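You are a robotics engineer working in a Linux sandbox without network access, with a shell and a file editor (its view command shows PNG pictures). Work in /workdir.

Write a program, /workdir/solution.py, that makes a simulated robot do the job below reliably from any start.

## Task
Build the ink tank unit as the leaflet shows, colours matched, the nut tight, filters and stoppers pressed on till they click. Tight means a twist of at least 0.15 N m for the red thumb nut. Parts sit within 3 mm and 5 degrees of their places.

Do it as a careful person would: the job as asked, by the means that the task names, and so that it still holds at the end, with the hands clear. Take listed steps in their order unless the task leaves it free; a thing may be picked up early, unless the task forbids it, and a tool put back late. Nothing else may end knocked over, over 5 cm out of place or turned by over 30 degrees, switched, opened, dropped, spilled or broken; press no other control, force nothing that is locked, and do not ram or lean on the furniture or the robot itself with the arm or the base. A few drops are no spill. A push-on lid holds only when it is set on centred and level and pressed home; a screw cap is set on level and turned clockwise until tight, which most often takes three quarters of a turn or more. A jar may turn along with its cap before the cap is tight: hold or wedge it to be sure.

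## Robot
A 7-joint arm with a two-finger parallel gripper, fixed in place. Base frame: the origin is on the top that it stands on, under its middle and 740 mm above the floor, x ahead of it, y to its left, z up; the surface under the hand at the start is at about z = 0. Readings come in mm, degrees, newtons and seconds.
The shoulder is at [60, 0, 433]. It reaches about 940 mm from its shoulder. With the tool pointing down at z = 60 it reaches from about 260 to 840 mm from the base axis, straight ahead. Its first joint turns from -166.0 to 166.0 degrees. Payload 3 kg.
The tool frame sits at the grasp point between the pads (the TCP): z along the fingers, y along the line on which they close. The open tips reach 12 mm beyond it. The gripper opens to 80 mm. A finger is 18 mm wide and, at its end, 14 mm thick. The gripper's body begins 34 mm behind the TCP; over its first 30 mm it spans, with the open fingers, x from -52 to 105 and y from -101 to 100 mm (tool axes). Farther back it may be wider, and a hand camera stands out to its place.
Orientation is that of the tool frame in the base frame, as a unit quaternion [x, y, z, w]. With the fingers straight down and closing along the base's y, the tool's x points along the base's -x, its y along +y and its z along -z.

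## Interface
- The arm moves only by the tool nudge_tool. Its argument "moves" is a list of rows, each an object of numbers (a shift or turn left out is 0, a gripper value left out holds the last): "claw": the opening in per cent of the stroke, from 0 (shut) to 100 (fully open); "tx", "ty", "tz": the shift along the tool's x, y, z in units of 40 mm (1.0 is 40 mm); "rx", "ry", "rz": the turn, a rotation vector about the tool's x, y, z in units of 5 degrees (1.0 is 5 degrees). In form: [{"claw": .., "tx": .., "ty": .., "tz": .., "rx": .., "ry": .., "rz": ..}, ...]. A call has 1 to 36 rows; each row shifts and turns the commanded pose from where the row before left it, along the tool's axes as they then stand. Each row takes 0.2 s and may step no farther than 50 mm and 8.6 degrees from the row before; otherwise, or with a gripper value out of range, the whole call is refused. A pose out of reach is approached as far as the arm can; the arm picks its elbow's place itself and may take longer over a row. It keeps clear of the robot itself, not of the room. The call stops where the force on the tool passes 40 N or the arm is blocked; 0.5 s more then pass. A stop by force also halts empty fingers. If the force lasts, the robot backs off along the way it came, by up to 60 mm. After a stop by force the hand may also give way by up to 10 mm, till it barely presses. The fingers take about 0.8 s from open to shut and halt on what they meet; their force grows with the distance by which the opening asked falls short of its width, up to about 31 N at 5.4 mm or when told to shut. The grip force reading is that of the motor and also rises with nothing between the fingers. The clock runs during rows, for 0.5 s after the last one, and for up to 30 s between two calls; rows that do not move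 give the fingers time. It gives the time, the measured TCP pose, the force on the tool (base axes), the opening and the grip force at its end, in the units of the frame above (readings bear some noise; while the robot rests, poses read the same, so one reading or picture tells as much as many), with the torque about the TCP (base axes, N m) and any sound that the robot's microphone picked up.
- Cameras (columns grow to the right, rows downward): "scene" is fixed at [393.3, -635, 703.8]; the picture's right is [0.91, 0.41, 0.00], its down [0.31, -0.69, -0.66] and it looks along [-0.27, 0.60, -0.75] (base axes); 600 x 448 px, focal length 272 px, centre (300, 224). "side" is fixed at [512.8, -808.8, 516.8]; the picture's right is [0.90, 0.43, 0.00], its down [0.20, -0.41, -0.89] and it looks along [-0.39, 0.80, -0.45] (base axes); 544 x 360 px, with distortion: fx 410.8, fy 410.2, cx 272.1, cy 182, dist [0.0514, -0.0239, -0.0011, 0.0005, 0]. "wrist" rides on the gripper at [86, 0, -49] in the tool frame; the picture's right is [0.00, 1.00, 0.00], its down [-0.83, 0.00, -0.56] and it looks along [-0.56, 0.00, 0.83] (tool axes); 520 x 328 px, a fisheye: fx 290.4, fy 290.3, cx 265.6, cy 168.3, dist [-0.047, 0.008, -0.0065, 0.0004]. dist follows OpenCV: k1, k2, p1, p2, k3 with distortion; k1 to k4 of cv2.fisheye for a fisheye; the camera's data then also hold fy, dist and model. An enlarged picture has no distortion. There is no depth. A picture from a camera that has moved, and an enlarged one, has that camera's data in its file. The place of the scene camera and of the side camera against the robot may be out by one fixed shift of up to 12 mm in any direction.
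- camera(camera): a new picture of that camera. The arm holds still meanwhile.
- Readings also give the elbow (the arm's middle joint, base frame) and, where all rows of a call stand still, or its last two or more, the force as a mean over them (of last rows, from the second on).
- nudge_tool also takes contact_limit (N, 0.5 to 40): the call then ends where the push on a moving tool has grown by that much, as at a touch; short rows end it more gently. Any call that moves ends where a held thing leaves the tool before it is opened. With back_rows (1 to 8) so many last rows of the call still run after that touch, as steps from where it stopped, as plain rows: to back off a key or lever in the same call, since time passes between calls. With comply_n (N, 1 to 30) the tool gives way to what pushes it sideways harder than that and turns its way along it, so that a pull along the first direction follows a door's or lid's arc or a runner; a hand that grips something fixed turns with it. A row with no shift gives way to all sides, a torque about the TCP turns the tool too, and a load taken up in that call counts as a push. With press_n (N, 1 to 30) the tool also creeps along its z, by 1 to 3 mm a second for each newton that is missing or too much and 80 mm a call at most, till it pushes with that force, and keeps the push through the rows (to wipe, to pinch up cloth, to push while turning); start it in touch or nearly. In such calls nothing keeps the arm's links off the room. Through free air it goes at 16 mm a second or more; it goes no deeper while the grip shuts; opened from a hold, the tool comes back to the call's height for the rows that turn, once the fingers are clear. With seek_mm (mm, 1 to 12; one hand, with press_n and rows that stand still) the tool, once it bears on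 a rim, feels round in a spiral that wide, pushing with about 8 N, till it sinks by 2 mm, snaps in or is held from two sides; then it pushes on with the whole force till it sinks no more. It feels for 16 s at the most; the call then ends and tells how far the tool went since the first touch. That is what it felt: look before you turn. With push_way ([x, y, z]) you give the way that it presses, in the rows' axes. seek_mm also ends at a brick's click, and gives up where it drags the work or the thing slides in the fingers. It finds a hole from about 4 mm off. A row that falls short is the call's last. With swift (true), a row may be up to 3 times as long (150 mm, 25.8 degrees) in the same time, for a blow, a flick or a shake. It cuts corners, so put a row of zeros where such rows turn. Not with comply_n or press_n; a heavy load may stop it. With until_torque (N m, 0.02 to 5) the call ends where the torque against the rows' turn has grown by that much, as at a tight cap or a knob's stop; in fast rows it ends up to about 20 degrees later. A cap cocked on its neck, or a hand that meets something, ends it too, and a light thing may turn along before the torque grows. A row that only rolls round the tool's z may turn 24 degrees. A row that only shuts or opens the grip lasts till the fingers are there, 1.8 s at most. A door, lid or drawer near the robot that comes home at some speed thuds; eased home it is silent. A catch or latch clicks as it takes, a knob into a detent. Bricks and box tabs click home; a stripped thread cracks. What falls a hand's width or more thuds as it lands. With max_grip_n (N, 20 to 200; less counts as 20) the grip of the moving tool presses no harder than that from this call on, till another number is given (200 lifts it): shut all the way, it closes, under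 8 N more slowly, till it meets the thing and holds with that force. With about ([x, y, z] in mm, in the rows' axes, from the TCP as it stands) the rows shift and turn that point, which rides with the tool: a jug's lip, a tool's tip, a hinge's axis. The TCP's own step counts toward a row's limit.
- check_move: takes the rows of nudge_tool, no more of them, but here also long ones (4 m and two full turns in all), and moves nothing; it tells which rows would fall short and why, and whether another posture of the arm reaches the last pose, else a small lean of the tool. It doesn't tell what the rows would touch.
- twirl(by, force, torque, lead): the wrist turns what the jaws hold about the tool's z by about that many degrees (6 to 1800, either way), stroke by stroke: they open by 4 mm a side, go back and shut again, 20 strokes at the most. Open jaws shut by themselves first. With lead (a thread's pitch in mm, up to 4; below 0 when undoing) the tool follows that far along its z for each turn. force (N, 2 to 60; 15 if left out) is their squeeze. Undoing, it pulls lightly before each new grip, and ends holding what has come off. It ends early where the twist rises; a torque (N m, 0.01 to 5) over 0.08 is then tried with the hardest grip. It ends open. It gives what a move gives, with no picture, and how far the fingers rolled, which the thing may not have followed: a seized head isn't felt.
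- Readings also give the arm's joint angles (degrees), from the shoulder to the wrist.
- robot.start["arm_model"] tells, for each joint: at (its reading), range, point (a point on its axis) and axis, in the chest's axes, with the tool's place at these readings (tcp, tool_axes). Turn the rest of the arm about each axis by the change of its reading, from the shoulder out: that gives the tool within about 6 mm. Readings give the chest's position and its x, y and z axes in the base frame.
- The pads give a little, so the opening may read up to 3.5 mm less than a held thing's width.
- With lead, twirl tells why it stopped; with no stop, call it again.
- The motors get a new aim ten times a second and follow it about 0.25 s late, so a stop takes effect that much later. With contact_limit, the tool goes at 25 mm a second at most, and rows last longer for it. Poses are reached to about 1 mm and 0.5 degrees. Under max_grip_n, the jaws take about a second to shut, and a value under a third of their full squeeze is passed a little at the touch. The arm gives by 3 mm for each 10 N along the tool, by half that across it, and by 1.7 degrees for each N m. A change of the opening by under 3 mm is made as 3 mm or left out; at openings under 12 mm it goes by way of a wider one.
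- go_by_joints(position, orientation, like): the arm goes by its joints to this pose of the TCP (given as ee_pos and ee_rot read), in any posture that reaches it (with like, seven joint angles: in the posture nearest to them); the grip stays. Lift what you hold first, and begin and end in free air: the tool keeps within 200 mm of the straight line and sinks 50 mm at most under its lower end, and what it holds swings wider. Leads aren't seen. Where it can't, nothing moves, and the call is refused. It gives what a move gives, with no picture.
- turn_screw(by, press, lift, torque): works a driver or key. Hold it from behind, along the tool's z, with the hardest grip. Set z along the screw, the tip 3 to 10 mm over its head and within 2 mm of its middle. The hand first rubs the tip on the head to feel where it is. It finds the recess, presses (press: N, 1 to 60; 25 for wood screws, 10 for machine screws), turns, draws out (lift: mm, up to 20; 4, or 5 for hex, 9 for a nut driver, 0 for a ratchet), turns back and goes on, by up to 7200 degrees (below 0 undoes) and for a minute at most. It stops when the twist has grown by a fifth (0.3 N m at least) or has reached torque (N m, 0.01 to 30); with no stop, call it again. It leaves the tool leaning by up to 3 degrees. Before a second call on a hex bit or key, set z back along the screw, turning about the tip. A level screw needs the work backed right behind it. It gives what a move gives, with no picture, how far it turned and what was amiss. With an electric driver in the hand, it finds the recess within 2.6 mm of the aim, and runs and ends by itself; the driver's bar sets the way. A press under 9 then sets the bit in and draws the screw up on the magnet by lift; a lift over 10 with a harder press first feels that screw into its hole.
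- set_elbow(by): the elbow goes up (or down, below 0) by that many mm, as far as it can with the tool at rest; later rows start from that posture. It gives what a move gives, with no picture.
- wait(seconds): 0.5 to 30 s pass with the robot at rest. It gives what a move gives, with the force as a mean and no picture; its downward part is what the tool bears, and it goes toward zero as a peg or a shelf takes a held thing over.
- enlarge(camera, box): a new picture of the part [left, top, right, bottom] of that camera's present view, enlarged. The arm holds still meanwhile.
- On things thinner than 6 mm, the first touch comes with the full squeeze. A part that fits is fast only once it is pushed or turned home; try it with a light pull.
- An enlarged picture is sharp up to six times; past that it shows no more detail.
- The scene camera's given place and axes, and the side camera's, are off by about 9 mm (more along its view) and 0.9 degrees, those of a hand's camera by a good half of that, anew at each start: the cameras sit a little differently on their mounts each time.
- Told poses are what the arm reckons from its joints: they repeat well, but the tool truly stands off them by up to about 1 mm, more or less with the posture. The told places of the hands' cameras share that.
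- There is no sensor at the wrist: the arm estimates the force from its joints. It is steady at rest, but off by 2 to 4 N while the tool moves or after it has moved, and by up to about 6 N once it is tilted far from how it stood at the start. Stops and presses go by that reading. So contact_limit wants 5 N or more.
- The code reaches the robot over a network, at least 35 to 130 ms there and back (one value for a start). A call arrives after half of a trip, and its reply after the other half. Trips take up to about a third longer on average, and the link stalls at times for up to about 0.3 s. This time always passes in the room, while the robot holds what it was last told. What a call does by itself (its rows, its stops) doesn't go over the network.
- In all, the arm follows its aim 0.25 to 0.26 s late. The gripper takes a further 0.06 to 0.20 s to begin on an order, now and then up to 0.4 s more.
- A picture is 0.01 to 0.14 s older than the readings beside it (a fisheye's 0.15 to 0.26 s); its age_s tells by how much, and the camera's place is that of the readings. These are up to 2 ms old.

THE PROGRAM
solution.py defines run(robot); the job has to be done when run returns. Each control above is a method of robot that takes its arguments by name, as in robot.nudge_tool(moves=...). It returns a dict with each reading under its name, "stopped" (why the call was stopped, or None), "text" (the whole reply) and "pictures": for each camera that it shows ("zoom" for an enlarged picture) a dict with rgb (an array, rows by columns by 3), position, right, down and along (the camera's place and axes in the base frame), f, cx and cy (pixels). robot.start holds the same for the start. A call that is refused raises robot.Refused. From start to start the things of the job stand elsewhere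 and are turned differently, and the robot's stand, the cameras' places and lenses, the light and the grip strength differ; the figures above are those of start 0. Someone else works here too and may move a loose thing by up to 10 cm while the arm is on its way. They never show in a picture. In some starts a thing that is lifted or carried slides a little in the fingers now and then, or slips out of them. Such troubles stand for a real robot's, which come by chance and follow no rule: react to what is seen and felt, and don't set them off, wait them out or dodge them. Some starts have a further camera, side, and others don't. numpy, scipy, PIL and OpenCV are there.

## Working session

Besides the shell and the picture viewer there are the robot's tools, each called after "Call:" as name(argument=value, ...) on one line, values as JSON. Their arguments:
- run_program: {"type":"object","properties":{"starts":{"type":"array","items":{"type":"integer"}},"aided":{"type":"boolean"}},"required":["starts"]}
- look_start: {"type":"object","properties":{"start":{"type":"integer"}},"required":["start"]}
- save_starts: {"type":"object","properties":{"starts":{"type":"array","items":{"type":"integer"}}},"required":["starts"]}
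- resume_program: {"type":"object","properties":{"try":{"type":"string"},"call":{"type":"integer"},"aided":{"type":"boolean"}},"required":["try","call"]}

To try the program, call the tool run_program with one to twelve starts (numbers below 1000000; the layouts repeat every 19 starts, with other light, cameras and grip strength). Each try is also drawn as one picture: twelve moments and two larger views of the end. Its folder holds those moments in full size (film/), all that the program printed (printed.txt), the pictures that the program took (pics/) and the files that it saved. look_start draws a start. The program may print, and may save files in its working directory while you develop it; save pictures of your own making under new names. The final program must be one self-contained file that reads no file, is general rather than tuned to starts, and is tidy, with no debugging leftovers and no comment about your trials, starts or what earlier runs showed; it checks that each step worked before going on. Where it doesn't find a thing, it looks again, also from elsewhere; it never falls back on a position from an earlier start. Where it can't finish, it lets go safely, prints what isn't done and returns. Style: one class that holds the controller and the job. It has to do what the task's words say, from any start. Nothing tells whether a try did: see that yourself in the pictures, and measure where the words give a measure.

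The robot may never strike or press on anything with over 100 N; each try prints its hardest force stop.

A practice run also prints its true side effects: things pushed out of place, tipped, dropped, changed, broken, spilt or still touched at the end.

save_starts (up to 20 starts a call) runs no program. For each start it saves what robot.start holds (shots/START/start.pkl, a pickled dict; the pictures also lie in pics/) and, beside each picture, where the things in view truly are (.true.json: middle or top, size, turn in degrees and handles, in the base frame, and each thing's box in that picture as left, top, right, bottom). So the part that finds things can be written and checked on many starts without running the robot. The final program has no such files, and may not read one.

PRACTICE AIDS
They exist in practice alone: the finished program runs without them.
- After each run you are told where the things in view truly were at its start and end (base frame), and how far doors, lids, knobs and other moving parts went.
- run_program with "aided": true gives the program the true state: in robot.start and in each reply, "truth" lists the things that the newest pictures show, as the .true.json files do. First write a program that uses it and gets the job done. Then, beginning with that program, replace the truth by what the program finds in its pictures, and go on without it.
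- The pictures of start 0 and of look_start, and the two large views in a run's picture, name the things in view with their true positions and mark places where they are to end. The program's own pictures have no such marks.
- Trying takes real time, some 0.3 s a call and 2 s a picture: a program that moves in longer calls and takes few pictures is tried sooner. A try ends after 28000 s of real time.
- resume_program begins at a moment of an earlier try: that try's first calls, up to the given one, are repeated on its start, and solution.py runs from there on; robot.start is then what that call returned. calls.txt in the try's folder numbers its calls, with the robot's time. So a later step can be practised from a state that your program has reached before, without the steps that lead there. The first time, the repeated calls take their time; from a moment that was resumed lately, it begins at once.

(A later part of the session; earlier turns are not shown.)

```bash
cd /workdir; grep -h "DROP" runs/049*/log.txt | awk '{print $4}' | sort | uniq -c | tr '\n' ' '; echo; for s in 102 103 104 105 106 107 109 111 113 115 118 119; do echo "## $s"; grep "^!!" runs/049_start$s/log.txt | grep -v "left the tool\|DROP\|is built" | sed 's/!! Trouble with the //' | cut -c1-110 | uniq -c; done; grep -h "left the tool" runs/0[0-4]*/printed.txt | grep -i "bar\|nut" | head
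```

```text
     12 bar      35 filter      10 nut      38 stopper      34 tank 
## 102
      1 cyan tank: the fingers didn't get a good hold of the cyan tank.
      1 cyan tank: something was in the way of the fingers at the cyan tank.
## 103
      2 magenta tank: the fingers didn't get a good hold of the magenta tank.
      1 black tank: the fingers didn't get a good hold of the black tank.
      1 magenta tank: the fingers didn't get a good hold of the magenta tank.
      1 black tank: the black tank is no longer where it was.
## 104
      1 cyan tank: the unit is no longer where it was.
      1 yellow tank: the yellow tank is no longer where it was.
## 105
      1 black tank: I don't find the black tank.
      1 !! SKIP black tank
      1 !! SKIP black filter
      1 !! SKIP black stopper
      1 black tank: I don't find the black tank.
## 106
      1 cyan tank: the unit is no longer where it was.
      1 clamp bar: I don't find the clamp bar.
      1 clamp bar: I find no way to take the clamp bar.
      1 !! SKIP thumb nut
      1 !! SKIP clamp bar
      1 clamp bar: I don't find the clamp bar.
## 107
      1 cyan tank: something was in the way of the fingers at the cyan tank.
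      3 black tank: something was in the way of the fingers at the black tank.
      1 cyan stopper: the fingers didn't get a good hold of the cyan stopper.
      1 cyan stopper: I find no way to take the cyan stopper.
## 109
      1 cyan tank: the cyan tank is no longer where it was.
      5 clamp bar: I find no way to take the clamp bar.
      1 !! SKIP thumb nut
      1 !! SKIP clamp bar
      1 clamp bar: I find no way to take the clamp bar.
      1 magenta stopper: I don't see the magenta stopper on its seat.
      1 magenta stopper: I don't find the magenta stopper.
      1 magenta stopper: I don't see the magenta stopper on its seat.
      1 !! SKIP magenta stopper
      1 magenta stopper: I don't see the magenta stopper on its seat.
## 111
      1 cyan filter: the cyan filter is no longer where it was.
      1 cyan stopper: I find no way to take the cyan stopper.
      1 black stopper: the black stopper has shifted.
## 113
      1 cyan tank: I don't find the cyan tank.
      1 !! SKIP cyan tank
      1 !! SKIP cyan filter
      1 !! SKIP cyan stopper
      1 cyan tank: I don't find the cyan tank.
## 115
     12 clamp bar: the unit is no longer where it was.
      1 !! Not done: thumb nut, cyan filter, magenta filter, yellow filter, black filter, cyan stopper, magenta stoppe
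## 118
      5 clamp bar: I find no way to take the clamp bar.
      1 !! SKIP thumb nut
      1 !! SKIP clamp bar
      1 clamp bar: I find no way to take the clamp bar.
      3 yellow stopper: I find no way to take the yellow stopper.
      1 black stopper: the black stopper is no longer where it was.
      2 yellow stopper: I find no way to take the yellow stopper.
      1 !! SKIP yellow stopper
      1 yellow stopper: I find no way to take the yellow stopper.
## 119
      5 clamp bar: I find no way to take the clamp bar.
      1 !! SKIP thumb nut
      1 !! SKIP clamp bar
      1 clamp bar: I find no way to take the clamp bar.
      1 yellow stopper: the yellow stopper doesn't go in.
Trouble with the thumb nut: the held thing left the tool.
```

```bash
cd /workdir; ls; cat mk.sh; wc -l src/*; ls dev
```

```text
__pycache__
dev
mk.sh
pics
runs
shots
solution.py
src
start0
truth.py
#!/bin/bash
cd /workdir; cat src/[a-y]_*.py "$@" > solution.py; python3 -m py_compile solution.py
   207 src/a_head.py
   237 src/b_shapes.py
   330 src/c_motion.py
    49 src/d_look.py
   263 src/e_sight.py
   177 src/f_find.py
   299 src/g_plan.py
   382 src/h_job.py
  1944 total
base.py
c1.py
c2.py
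cal.pkl
cal2.pkl
drop.py
e1.py
e2.py
e3.py
e4.py
e5.py
e6.py
e7.py
e8.py
e9.py
fit0.py
g.sh
l1.py
lay.py
log.py
m1.py
m2.py
m3.py
m4.py
m5.py
m6.py
m7.py
mc.py
mkx.py
mont.py
mv.py
off.py
p1.py
par.pkl
par2.pkl
press.py
rp.py
s10.py
src_036
src_039
src_041
src_042
src_044
src_045
src_046
src_047
src_048
src_old
sub.py
things20.pkl
things21.pkl
things22.pkl
things23.pkl
things25.pkl
things26.pkl
things27.pkl
things28.pkl
things29.pkl
thingst0.pkl
thingst5.pkl
v0.py
v1.py
v2.py
v3.py
v4.py
v5.py
v6.py
v7.py
v8.py
why.py
wrap.py
x0.py
x1.py
x2.py
```

```bash
cd /workdir; cp -r src dev/src_049; ./mk.sh; cat src/a_head.py src/b_shapes.py
```

```text
"""Builds the ink tank unit: tanks, clamp bar, thumb nut, air filters, stoppers.

Lengths are in mm, angles in degrees, poses are 4 x 4 matrices in the base frame.
"""
from contextlib import suppress
from functools import lru_cache
from itertools import chain, compress, islice, product
from types import SimpleNamespace

import cv2
import numpy as np
from scipy.spatial import ConvexHull
from scipy.spatial.transform import Rotation

COLOURS = ("cyan", "magenta", "yellow", "black")
HUES = {"magenta": -4.0, "red": 38.0, "wood": 66.0, "lit wood": 66.0, "yellow": 85.0, "cyan": 217.0}

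# The unit, in the holder's frame: x along the row of bays, y to the back, z up from the table.
BAY_X = dict(zip(COLOURS, (-77.8, -32.0, 32.0, 77.8)))
BAY_HALF, BAY_WALL, BAY_FLOOR, BAY_RIM = (20.5, 25.6), (2.5, 2.9), 10.0, 33.5
POST_TOP, STUD_TOP, THREAD_PITCH = 80.5, 105.0, 1.0
TANK_HALF, TANK_HEIGHT, TANK_ROUND, PORT_HEIGHT = (20.0, 25.0), 75.0, 2.0, 8.0
PORT_Y = {"stopper": -16.0, "filter": 16.0}
BAR_HALF, BAR_HOLE = (100.0, 6.5, 5.0), 3.7
LEAFLET_WIDTH, LEAFLET_RUN, LEAFLET_TOP, LEAFLET_DEPTH = 420.0, 135.0, 265.0, 193.0
TABLE, CUPBOARD = 0.3, 760.0

# The trays: the tanks' tray has two rests for the bar, the fittings' rack has rings and pegs (radius, top, y).
TRAY_HALF, TRAY_RIM, TRAY_FLOOR, RIM_TOP, WOOD_TOP = (144.8, 154.8), 4.6, 6.3, 10.3, 14.3
BAR_RESTS, REST_HALF = ((-20.0, 40.0), (-20.0, -80.0)), (18.0, 5.0)
RACK_ROWS, RACK_X = ((10.0, WOOD_TOP, -100.0), (2.5, 12.3, -35.0)), (-90.0, -30.0, 30.0, 90.0)

# Turned parts, from their lower end up: radius, foot, top, chamfer at the foot and at the top.
TURNED = {
    "stopper": ((4.7, 0.0, 6.5, 1.2, 0.0), (8.0, 6.5, 19.5, 0.3, 1.5)),
    "filter": ((6.2, 0.0, 9.0, 0.5, 0.0), (8.5, 9.0, 19.0, 1.0, 1.0), (2.8, 19.0, 25.0, 0.0, 0.3)),
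    "nut": ((12.3, 0.0, 15.0, 0.6, 0.6),),
}
MIDDLE = {"stopper": 11.0, "filter": 13.0, "nut": 7.5, "tank": 37.5, "holder": 15.0,
          "bar": 0.0, "leaflet": 0.0, "fingers": 0.0, "tray": 10.0, "rack": 10.0}

# For the search in pictures: its steps for each kind of thing, and the points that it goes by if not the middle.
GRAIN = {"stopper": 2.0, "filter": 2.0, "nut": 2.5, "bar": 3.0, "holder": 3.0, "tank": 4.0,
         "leaflet": 10.0, "fingers": 1.5, "tray": 3.0, "rack": 3.0}
YAW_STEP = {"bar": 3, "leaflet": 3, "holder": 4, "tank": 15}
ANCHOR = {"holder": (BAY_X["magenta"], -36.0, 9.8), "leaflet": (0.0, 0.0, 0.0)}

# For a close look at each kind of thing: the camera's distance and the picture's span.
CLOSE_UP = {"stopper": (210, 90), "filter": (210, 90), "nut": (210, 90), "tank": (250, 170), "bar": (270, 270),
            "holder": (300, 290)}
# The share of an outline that must show for a thing to count as seen.
SEEN = 0.5

# For each kind of part: the heights along it at which the pads may take it, how far above its seat
# it first meets the unit, and the height above its seat from which it is sighted in.
GRIP_AT = {"stopper": (13, 15, 17, 19), "filter": (14, 16, 18, 20), "nut": (11.3,), "tank": (66, 71), "bar": (1,)}
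ENTRY = {"stopper": 6.5, "filter": 8.0, "nut": 10.0, "tank": 23.5, "bar": 20.0}
HOVER = {"stopper": 35.0, "filter": 35.0, "nut": 40.0, "tank": 100.0, "bar": 55.0}

# Where the whole unit is taken to slide it: the bays' cross walls, else the stud or the nut (width, heights).
WALL_X, STUD_HANDLE, NUT_HANDLE = (54.9, 99.5), (6.0, (97, 105, 109)), (26.0, (106, 109))
# How far a tray may be slid from its place to make room for the hand.
TRAY_PLAY = 38.0

# Pushes in newtons, and the nut's twist in newton metres.
TOUCH, DRAG, TIGHT = 7.0, 25.0, 0.25
PRESS = {"stopper": 28.0, "filter": 28.0, "nut": 6.0, "tank": 12.0, "bar": 10.0}

# How many goes a part gets (one that ends in a slip counts a fifth), and how many may fail in a row.
MOST_TRIES, MOST_TROUBLES = 12, 25

# The hand, in the tool's frame.
PAD_Z, PAD_HALF, FINGER_TIP, CAMERA_SLANT = 3.3, (8.7, 8.0), 11.8, 34.0
PITCHES = (-26, -14, 0, 14, 28, 38, 44, 48, 52)
SLACK, RELEASE, APPROACH, SIGHT_GAP = 8.0, 4.0, 40.0, 40.0


def pose(shift=(0, 0, 0), turn=(0, 0, 0)):
    """A pose from a shift and a rotation vector."""
    matrix = np.eye(4)
    matrix[:3, :3] = Rotation.from_rotvec(turn, degrees=True).as_matrix()
    matrix[:3, 3] = shift
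    return matrix


def turn_of(matrix):
    """The rotation vector of a pose or of a stack of poses."""
    return Rotation.from_matrix(matrix[..., :3, :3]).as_rotvec(degrees=True)


def carry(matrix, points):
    """Points given in a pose's frame, in the frame that the pose is given in."""
    return np.asarray(points, float) @ matrix[:3, :3].T + matrix[:3, 3]


def unit(vector):
    vector = np.asarray(vector, float)
    return vector / (np.linalg.norm(vector, axis=-1, keepdims=True) + 1e-12)


def heading(vector):
    return np.degrees(np.arctan2(vector[1], vector[0]))


def raised(matrix, by):
    return pose((0, 0, by)) @ matrix


def backed(tool, by):
    return tool @ pose((0, 0, -by))


def lean_of(grip):
    """How far from straight down the tool points when the part that it holds stands upright."""
    return np.degrees(np.arccos(np.clip(-grip[2, 2], -1, 1)))


def swung(matrix, start, end, about):
    """The pose turned about a point by the least turn that takes one direction to another."""
    axis = np.cross(start, end)
    angle = np.degrees(np.arctan2(np.linalg.norm(axis), np.dot(start, end)))
    return pose(about, angle * unit(axis)) @ pose(-np.asarray(about)) @ matrix


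def spun(matrix, step):
    """The pose turned about its own z by all multiples of the step."""
    return np.array([matrix @ pose(turn=(0, 0, angle)) for angle in range(0, 360, step)])


def hand_pose(place, yaw, pitch=0.0, roll=0.0):
    """The tool pointing down, its camera trailing the heading yaw; pitch raises the camera, roll tips it aside."""
    return pose(place, (0, 0, yaw)) @ pose(turn=(roll, 0, 0)) @ pose(turn=(0, 180 + pitch, 0))


def on_tray(frame, point, margin=0.0):
    return np.all(np.abs(carry(np.linalg.inv(frame), point)[:2]) < np.add(TRAY_HALF, margin))


def turns(axis, angles):
    """Rotation matrices about one axis, for an array of angles."""
    skew, angles = np.cross(np.eye(3), axis), np.radians(angles)[..., None, None]
    return np.eye(3) + np.sin(angles) * skew + (1 - np.cos(angles)) * (skew @ skew)


def turned(matrices, vectors):
    return (matrices @ np.asarray(vectors)[..., None])[..., 0]


def angle_about(axis, start, end):
    """The turn about the axis that takes start towards end."""
    return np.degrees(np.arctan2(np.cross(start, end) @ axis, np.sum(start * end, -1) - (start @ axis) * (end @ axis)))


def two_angles(outer, inner, start, end, branch):
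    """The turns about two square axes that take start to end (nan: none); branch is 1 or -1."""
    a, b = (end @ outer)[..., None], (start @ inner)[..., None]
    left = np.sum(start * start, -1, keepdims=True) - a * a - b * b
    c = branch * np.sqrt(np.where(left < -0.01, np.nan, np.abs(left)))
    between = a * outer + b * inner + c * np.cross(outer, inner)
    return angle_about(outer, between, end), angle_about(inner, start, between)


def box(low, high, frame=None, pad=0.0):
    """A box as its middle's pose and its half sizes."""
    low, high = np.array(low, float), np.array(high, float)
    middle = pose((low + high) / 2)
    return (middle if frame is None else frame @ middle), np.abs(high - low) / 2 + pad


def drum(radius, foot, top, frame, pad=0.0, sides=8):
    """Boxes that together make a prism round a cylinder."""
    x, y = (radius + pad) * np.array((1, np.tan(np.pi / sides)))
    return [box((-x, -y, foot - pad), (x, y, top + pad), frame @ pose(turn=(0, 0, 360 * side / sides)))
            for side in range(sides // 2)]


def corners(boxes):
    signs = np.array([(x, y, z) for x in (-1, 1) for y in (-1, 1) for z in (-1, 1)])
    return np.vstack([carry(frame, signs * half) for frame, half in boxes])


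def box_gaps(frames, halves, others, most=40.0):
    """Least gap, up to `most`, between each of N sets of moving boxes and the other boxes."""
    gaps = np.full(len(frames), most)
    if not others or not len(frames):
        return gaps
    if len(frames) > 32:
        return np.concatenate([box_gaps(part, halves, others, most) for part in np.array_split(frames, 2)])
    fixed, sizes = np.array([b[0] for b in others]), np.array([b[1] for b in others])
    spans = np.einsum("naij,aj->nai", np.abs(frames[..., :3, :3]), halves) + most
    extents = np.einsum("bij,bj->bi", np.abs(fixed[:, :3, :3]), sizes)
    middles = frames[..., :3, 3]
    near = np.all((fixed[:, :3, 3] - extents < (middles + spans).max(axis=(0, 1)))
                  & (fixed[:, :3, 3] + extents > (middles - spans).min(axis=(0, 1))), axis=1)
    fixed, sizes, extents = fixed[near], sizes[near], extents[near]
    offset = middles[:, :, None] - fixed[:, :3, 3]
    n, a, b = np.nonzero(np.all(np.abs(offset) < spans[:, :, None] + extents, axis=3))
    offset = np.einsum("pji,pj->pi", fixed[b, :3, :3], offset[n, a, b])
    own = np.einsum("pji,pjk->pki", fixed[b, :3, :3], frames[n, a, :3, :3])
    square = np.broadcast_to(np.eye(3), own.shape)
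    crossed = np.cross(square[:, :, None], own[:, None]).reshape(-1, 9, 3)
    axes = unit(np.concatenate([square, own, crossed], axis=1))
    apart = (np.abs(axes @ offset[..., None]) - np.abs(axes) @ sizes[b][..., None]
             - np.abs(axes @ own.transpose(0, 2, 1)) @ halves[a][..., None])[..., 0]
    apart[np.linalg.norm(axes, axis=2) < 0.5] = -np.inf
    np.minimum.at(gaps, n, apart.max(axis=1, initial=-np.inf))
    return gaps


def hidden(eye, points, boxes):
    """Which points lie in or behind one of the boxes, seen from the eye."""
    if len(points) > 500:
        return np.concatenate([hidden(eye, part, boxes) for part in np.array_split(points, 2)])
    frames, halves = np.array([b[0] for b in boxes]), np.array([b[1] for b in boxes])
    start = np.einsum("bji,bj->bi", frames[:, :3, :3], eye - frames[:, :3, 3])[:, None]
    rays = (points - eye) @ frames[:, :3, :3] + 1e-9
    low, high = (-halves[:, None] - start) / rays, (halves[:, None] - start) / rays
    enter, leave = np.minimum(low, high).max(axis=2), np.maximum(low, high).min(axis=2)
    return np.any((0 < enter) & (enter < np.minimum(leave, 1)), axis=0)


def pierced(eye, points, planes, depth):
    """Which rays from the eye through the points enter a convex solid before `depth` times their length."""
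    rates = (points - eye) @ planes[:, :3].T + 1e-9
    cuts = -(planes[:, :3] @ eye + planes[:, 3] + 0.1) / rates
    return np.where(rates < 0, cuts, 0).max(axis=1) < np.where(rates > 0, cuts, depth).min(axis=1).clip(max=depth)


def ring(radius, height, y=0.0):
    angles = np.radians(np.arange(0, 360, 15))
    return np.column_stack([radius * np.cos(angles), y + radius * np.sin(angles), np.full(24, height)])


@lru_cache(maxsize=None)
def skin_of(kind):
    """Points all over a turned part."""
    return np.vstack([ring(radius, height) for radius, foot, top, _, _ in TURNED[kind]
                      for height in np.linspace(foot, top, 9)])


def on_axis(heights):
    return [(0, 0, height) for height in heights]


def solid(tone, points):
    """A convex piece of a thing that shows in a tone."""
    points = np.array(list(points), float)
    return SimpleNamespace(tone=tone, points=points, planes=np.unique(ConvexHull(points).equations.round(5), axis=0))


def patch(tone, points, facing):
    """A flat piece that shows from one side."""
    return SimpleNamespace(tone=tone, points=np.array(list(points), float), planes=None, facing=unit(facing))


def lathed(tone, radius, foot, top, lower=0.0, upper=0.0, y=0.0):
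    return solid(tone, np.vstack([ring(radius - lower, foot, y), ring(radius, foot + lower, y),
                                  ring(radius, top - upper, y), ring(radius - upper, top, y)]))


def rounded(tone, half, height, radius):
    """A block with rounded edges."""
    signs = np.array(list(product((-1, 1), repeat=3)))
    core = signs * (np.array((*half, height / 2)) - radius) + (0, 0, height / 2)
    return solid(tone, (core[:, None] + signs[:, None] * radius * unit(signs[1:] > 0)).reshape(-1, 3))


def woodwork(kind):
    """A tray's wooden blocks, by two corners each, and its wooden cylinders, as x, y, radius and top."""
    (x, y), rests = TRAY_HALF, BAR_RESTS * (kind == "tray")
    blocks = [((side * x, -y, 0), (side * (x - TRAY_RIM), y, RIM_TOP)) for side in (-1, 1)]
    blocks += [((-x, side * y, 0), (x, side * (y - TRAY_RIM), RIM_TOP)) for side in (-1, 1)]
    blocks += [((*np.subtract(rest, REST_HALF), 0), (*np.add(rest, REST_HALF), WOOD_TOP)) for rest in rests]
    return blocks, [(x, y, radius, top) for x in RACK_X * (kind == "rack") for radius, top, y in RACK_ROWS]


@lru_cache(maxsize=None)
def pieces(kind, colour):
    """What a thing looks like."""
    up, front = (0, 0, 1), (0, -1, 0)
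    if kind == "nut":
        return [lathed(colour, *TURNED[kind][0]), patch("dark", ring(3, 15), up), patch("dark", ring(3, 0), (0, 0, -1))]
    if kind in TURNED:
        tones = ("white", colour, "white") if kind == "filter" else (colour, colour)
        return [lathed(tone, *part) for tone, part in zip(tones, TURNED[kind])]
    if kind == "bar":
        x, y, z = BAR_HALF
        return [patch("white", product((0.5 - x, x - 0.5), (0.1 - y, y - 0.1), [z]), up),
                patch("dark", ring(BAR_HOLE, z), up)]
    if kind == "fingers":
        x, back, tip, inner = 8.65, -4.5, 10.7, SIGHT_GAP / 2
        return [part for side in (-1, 1) for part in (
            patch("black", product([x], (side * inner, side * (inner + 9.33)), (back, tip)), (1, 0, 0)),
            patch("white", product([x], (side * (inner + 9.33), side * (inner + 14.2)), (back, tip)), (1, 0, 0)),
            patch("black", product((-x, x), (side * inner, side * (inner + 8.2)), [back]), (0, 0, -1)))]
    if colour == "wood":
        blocks, cylinders = woodwork(kind)
        tops = [product((low[0], high[0]), (low[1], high[1]), [high[2]]) for low, high in blocks]
        tops += [ring(radius, top, y) + (x, 0, 0) for x, y, radius, top in cylinders]
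        return [patch("lit wood", points, up) for points in tops]
    if kind == "leaflet":
        edges = ((0, 2), (LEAFLET_RUN, LEAFLET_TOP))
        return [patch("white", [(side * LEAFLET_WIDTH / 2, *edge) for side in (-1, 1) for edge in edges],
                      (0, -LEAFLET_TOP, LEAFLET_RUN))]
    if kind == "tank":
        top = TANK_HEIGHT + PORT_HEIGHT
        return [rounded(colour, TANK_HALF, TANK_HEIGHT, TANK_ROUND),
                patch("edge", product(*((0.5 - half, half - 0.5) for half in TANK_HALF), [TANK_HEIGHT - 0.5]), up),
                lathed("edge", 7.5, TANK_HEIGHT, top, 0, 0.5, PORT_Y["stopper"]),
                lathed("edge", 3.0, TANK_HEIGHT, top, 0, 0.7, PORT_Y["filter"]),
                patch("dark", ring(4.9, top, PORT_Y["stopper"]), up),
                patch("white", product((-13, 13), [-TANK_HALF[1] - 0.1], (33, 68)), front)]
    x, y = np.add(BAY_HALF, BAY_WALL)
    found = [rounded("black", (115, 45), 9.2, 1.5),
             lathed("dark", 5, 8, POST_TOP), lathed("dark", 3, POST_TOP, STUD_TOP, 0, 1)]
    for side in (-1, 1):
        ends = side * (BAY_X["yellow"] - x), side * (BAY_X["black"] + x)
        found += [solid(None, product(ends, (-y, y), (8, BAY_RIM))),
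                  patch("white", product(ends, (-y, y), [BAY_RIM]), up)]
    for tone, middle in BAY_X.items():
        mouth = product((middle - BAY_HALF[0], middle + BAY_HALF[0]), (-BAY_HALF[1], BAY_HALF[1]), [BAY_RIM])
        found.append(patch("dark", mouth, up))
        found.append(patch(tone, product((middle - 17, middle + 17), [-y - 0.2], (16, 29)), front))
        if tone in HUES:
            found.append(patch(tone, product((middle - 17, middle + 17), (-41, -30.7), [9.8]), up))
    return found


def chroma(logs):
    """The colour of pixels, given by the logarithms of red, green and blue, as complex numbers."""
    return logs @ np.array([0.707 + 0.408j, -0.707 + 0.408j, -0.816j], np.complex64)


def toned(logs, tone):
    """How strongly pixels show a tone."""
    if tone in HUES:
        along = chroma(logs) * np.exp(-1j * np.radians(HUES[tone])).astype(np.complex64)
        return 0.5 * (np.maximum(along.real - 2 * np.abs(along.imag), 0) + (tone == "lit wood") * toned(logs, "white"))
    return logs @ np.full(3, 1 / 3 if tone == "white" else -1 / 3, np.float32)


def eye_of(picture):
    """A picture's camera as a pose: x to the right, y down, z along the view."""
    eye = pose(picture["position"])
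    eye[:3, :3] = Rotation.from_matrix(np.array([picture[key] for key in ("right", "down", "along")]).T).as_matrix()
    return eye


def project(view, points):
    """Pixels and depths of points."""
    local = (points - view.eye[:3, 3]) @ view.eye[:3, :3]
    return view.centre + view.f * local[..., :2] / np.maximum(local[..., 2:], 1), local[..., 2]


def on_plane(view, pixels, height):
    """The points at a height that pixels show."""
    rays = (pixels - view.centre) @ view.eye[:3, :2].T + view.f * view.eye[:3, 2]
    return view.eye[:3, 3] + rays * (height - view.eye[2, 3]) / np.minimum(rays[..., 2:], -1)


def in_picture(view, pixels, margin=4):
    return np.all((pixels >= margin) & (pixels < np.array(view.logs.shape[1::-1]) - margin), axis=-1)


def outline(view, thing, frame, spacing):
    """Points on the contours that a thing shows at a pose: places, pixels, outward normals and tones."""
    eye, parts = carry(np.linalg.inv(frame), view.eye[:3, 3]), pieces(thing.kind, thing.colour)
    places, normals, tones = [np.zeros((0, 3))], [np.zeros((0, 2))], []
    for part in parts:
        if part.tone is None or part.planes is None and unit(eye - part.points.mean(axis=0)) @ part.facing < 0.17:
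            continue
        pixels, depths = project(view, carry(frame, part.points))
        if depths.min() < 2:
            continue
        loop = cv2.convexHull(pixels.astype(np.float32), returnPoints=False)[:, 0]
        sides = part.points[np.roll(loop, -1)] - part.points[loop]
        lengths = np.linalg.norm(pixels[np.roll(loop, -1)] - pixels[loop], axis=1) * depths.mean() / view.f + 1e-9
        count = int(np.clip(lengths.sum() / spacing, 10, 150))
        along = (np.arange(count) + 0.5) / count * lengths.sum()
        side = np.searchsorted(np.cumsum(lengths), along)
        share = 1 - (np.cumsum(lengths)[side] - along) / lengths[side]
        points = part.points[loop[side]] + sides[side] * share[:, None]
        keep = np.ones(count, bool)
        for other in parts:
            if other is not part and other.planes is not None:
                keep &= ~pierced(eye, points, other.planes, 9.0 if other.tone == part.tone in COLOURS else 1.0)
        places.append(carry(frame, points[keep]))
        normals.append(unit(pixels[np.roll(loop, -1)] - pixels[loop])[side[keep], ::-1] * (1, -1))
        tones += [part.tone] * keep.sum()
    places = np.vstack(places)
    return SimpleNamespace(places=places, pixels=project(view, places)[0], normals=np.vstack(normals),
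                           tones=np.array(tones, str))


def contrasts(view, contour, shifts, width):
    """How well the tones inside and outside a contour agree with the picture, for each shift of it (-1 to 1)."""
    total, weight = np.zeros(len(shifts), np.float32), 1e-6
    for tone in set(contour.tones):
        key = tone, int(round(2 * np.log2(width)))
        if key not in view.blurred:
            image = toned(view.logs, tone)
            if tone in ("black", "white"):
                image = image - 1.5 * np.maximum(np.abs(chroma(view.logs)) - 0.2, 0)
            image = cv2.GaussianBlur(image, (0, 0), width / 2.5)
            view.blurred[key] = np.pad(image, 1, constant_values=np.nan)
        image, some = view.blurred[key], contour.tones == tone
        sides = []
        for way in (-width, width):
            grid = (shifts[:, None] + contour.pixels[some] + way * contour.normals[some] + 1.5).astype(np.int32)
            sides.append(image[grid[..., 1].clip(0, image.shape[0] - 1), grid[..., 0].clip(0, image.shape[1] - 1)])
        step = np.nan_to_num(sides[0] - sides[1])
        step = np.abs(step) if tone == "edge" else step
        total += np.mean(step / (np.abs(step) + 0.1), axis=1) * np.sqrt(some.sum())
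        weight += np.sqrt(some.sum())
    return total / weight


def edges(view, contour, reach):
    """For each contour point, how far out along its normal the best edge of its tone lies, and how strong it is."""
    steps = np.arange(-np.ceil(reach) - 3, np.ceil(reach) + 3.1, 0.5)
    grid = contour.pixels[:, None] + steps[:, None] * contour.normals[:, None]
    sideways = contour.normals[:, None, ::-1] * (1.5, -1.5)
    logs = sum(cv2.remap(view.logs, (grid + way * sideways).astype(np.float32), None, cv2.INTER_LINEAR,
                         borderMode=cv2.BORDER_REPLICATE) for way in (-1, 0, 1)) / 3
    slopes, steps = np.zeros((len(grid), len(steps) - 4)), steps[2:-2]
    for tone in set(contour.tones):
        some = contour.tones == tone
        profile = toned(logs[some], tone)
        slope = profile[:, :-4] - profile[:, 4:]
        slopes[some] = slope if tone in HUES else np.maximum(slope, -slope if tone == "edge" else -0.4 * slope)
    peaks = np.where((slopes > 0.02) & (slopes >= np.roll(slopes, 1, 1)) & (slopes > np.roll(slopes, -1, 1)), slopes, 0)
    neutral = np.isin(contour.tones, ("black", "white"))
    peaks[neutral] *= np.abs(chroma(logs[neutral, :-4])) < 0.45
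    each = np.arange(len(grid))
    best = np.argmax(np.sqrt(peaks) * np.exp(-0.5 * (steps / reach) ** 2) * (np.abs(steps) <= reach), axis=1)
    changes = np.exp(logs[:, :-4]) - np.exp(logs[:, 4:])
    weights = np.maximum(np.sum(changes * changes[each, best][:, None], axis=2), 1e-6) ** 3
    weights *= np.abs(steps - steps[best, None]) <= 2.5
    return weights @ steps / weights.sum(axis=1), np.minimum(peaks[each, best] / 0.06, 1)


def best_of(fits):
    return max(fits, key=lambda fit: fit.evidence)
```

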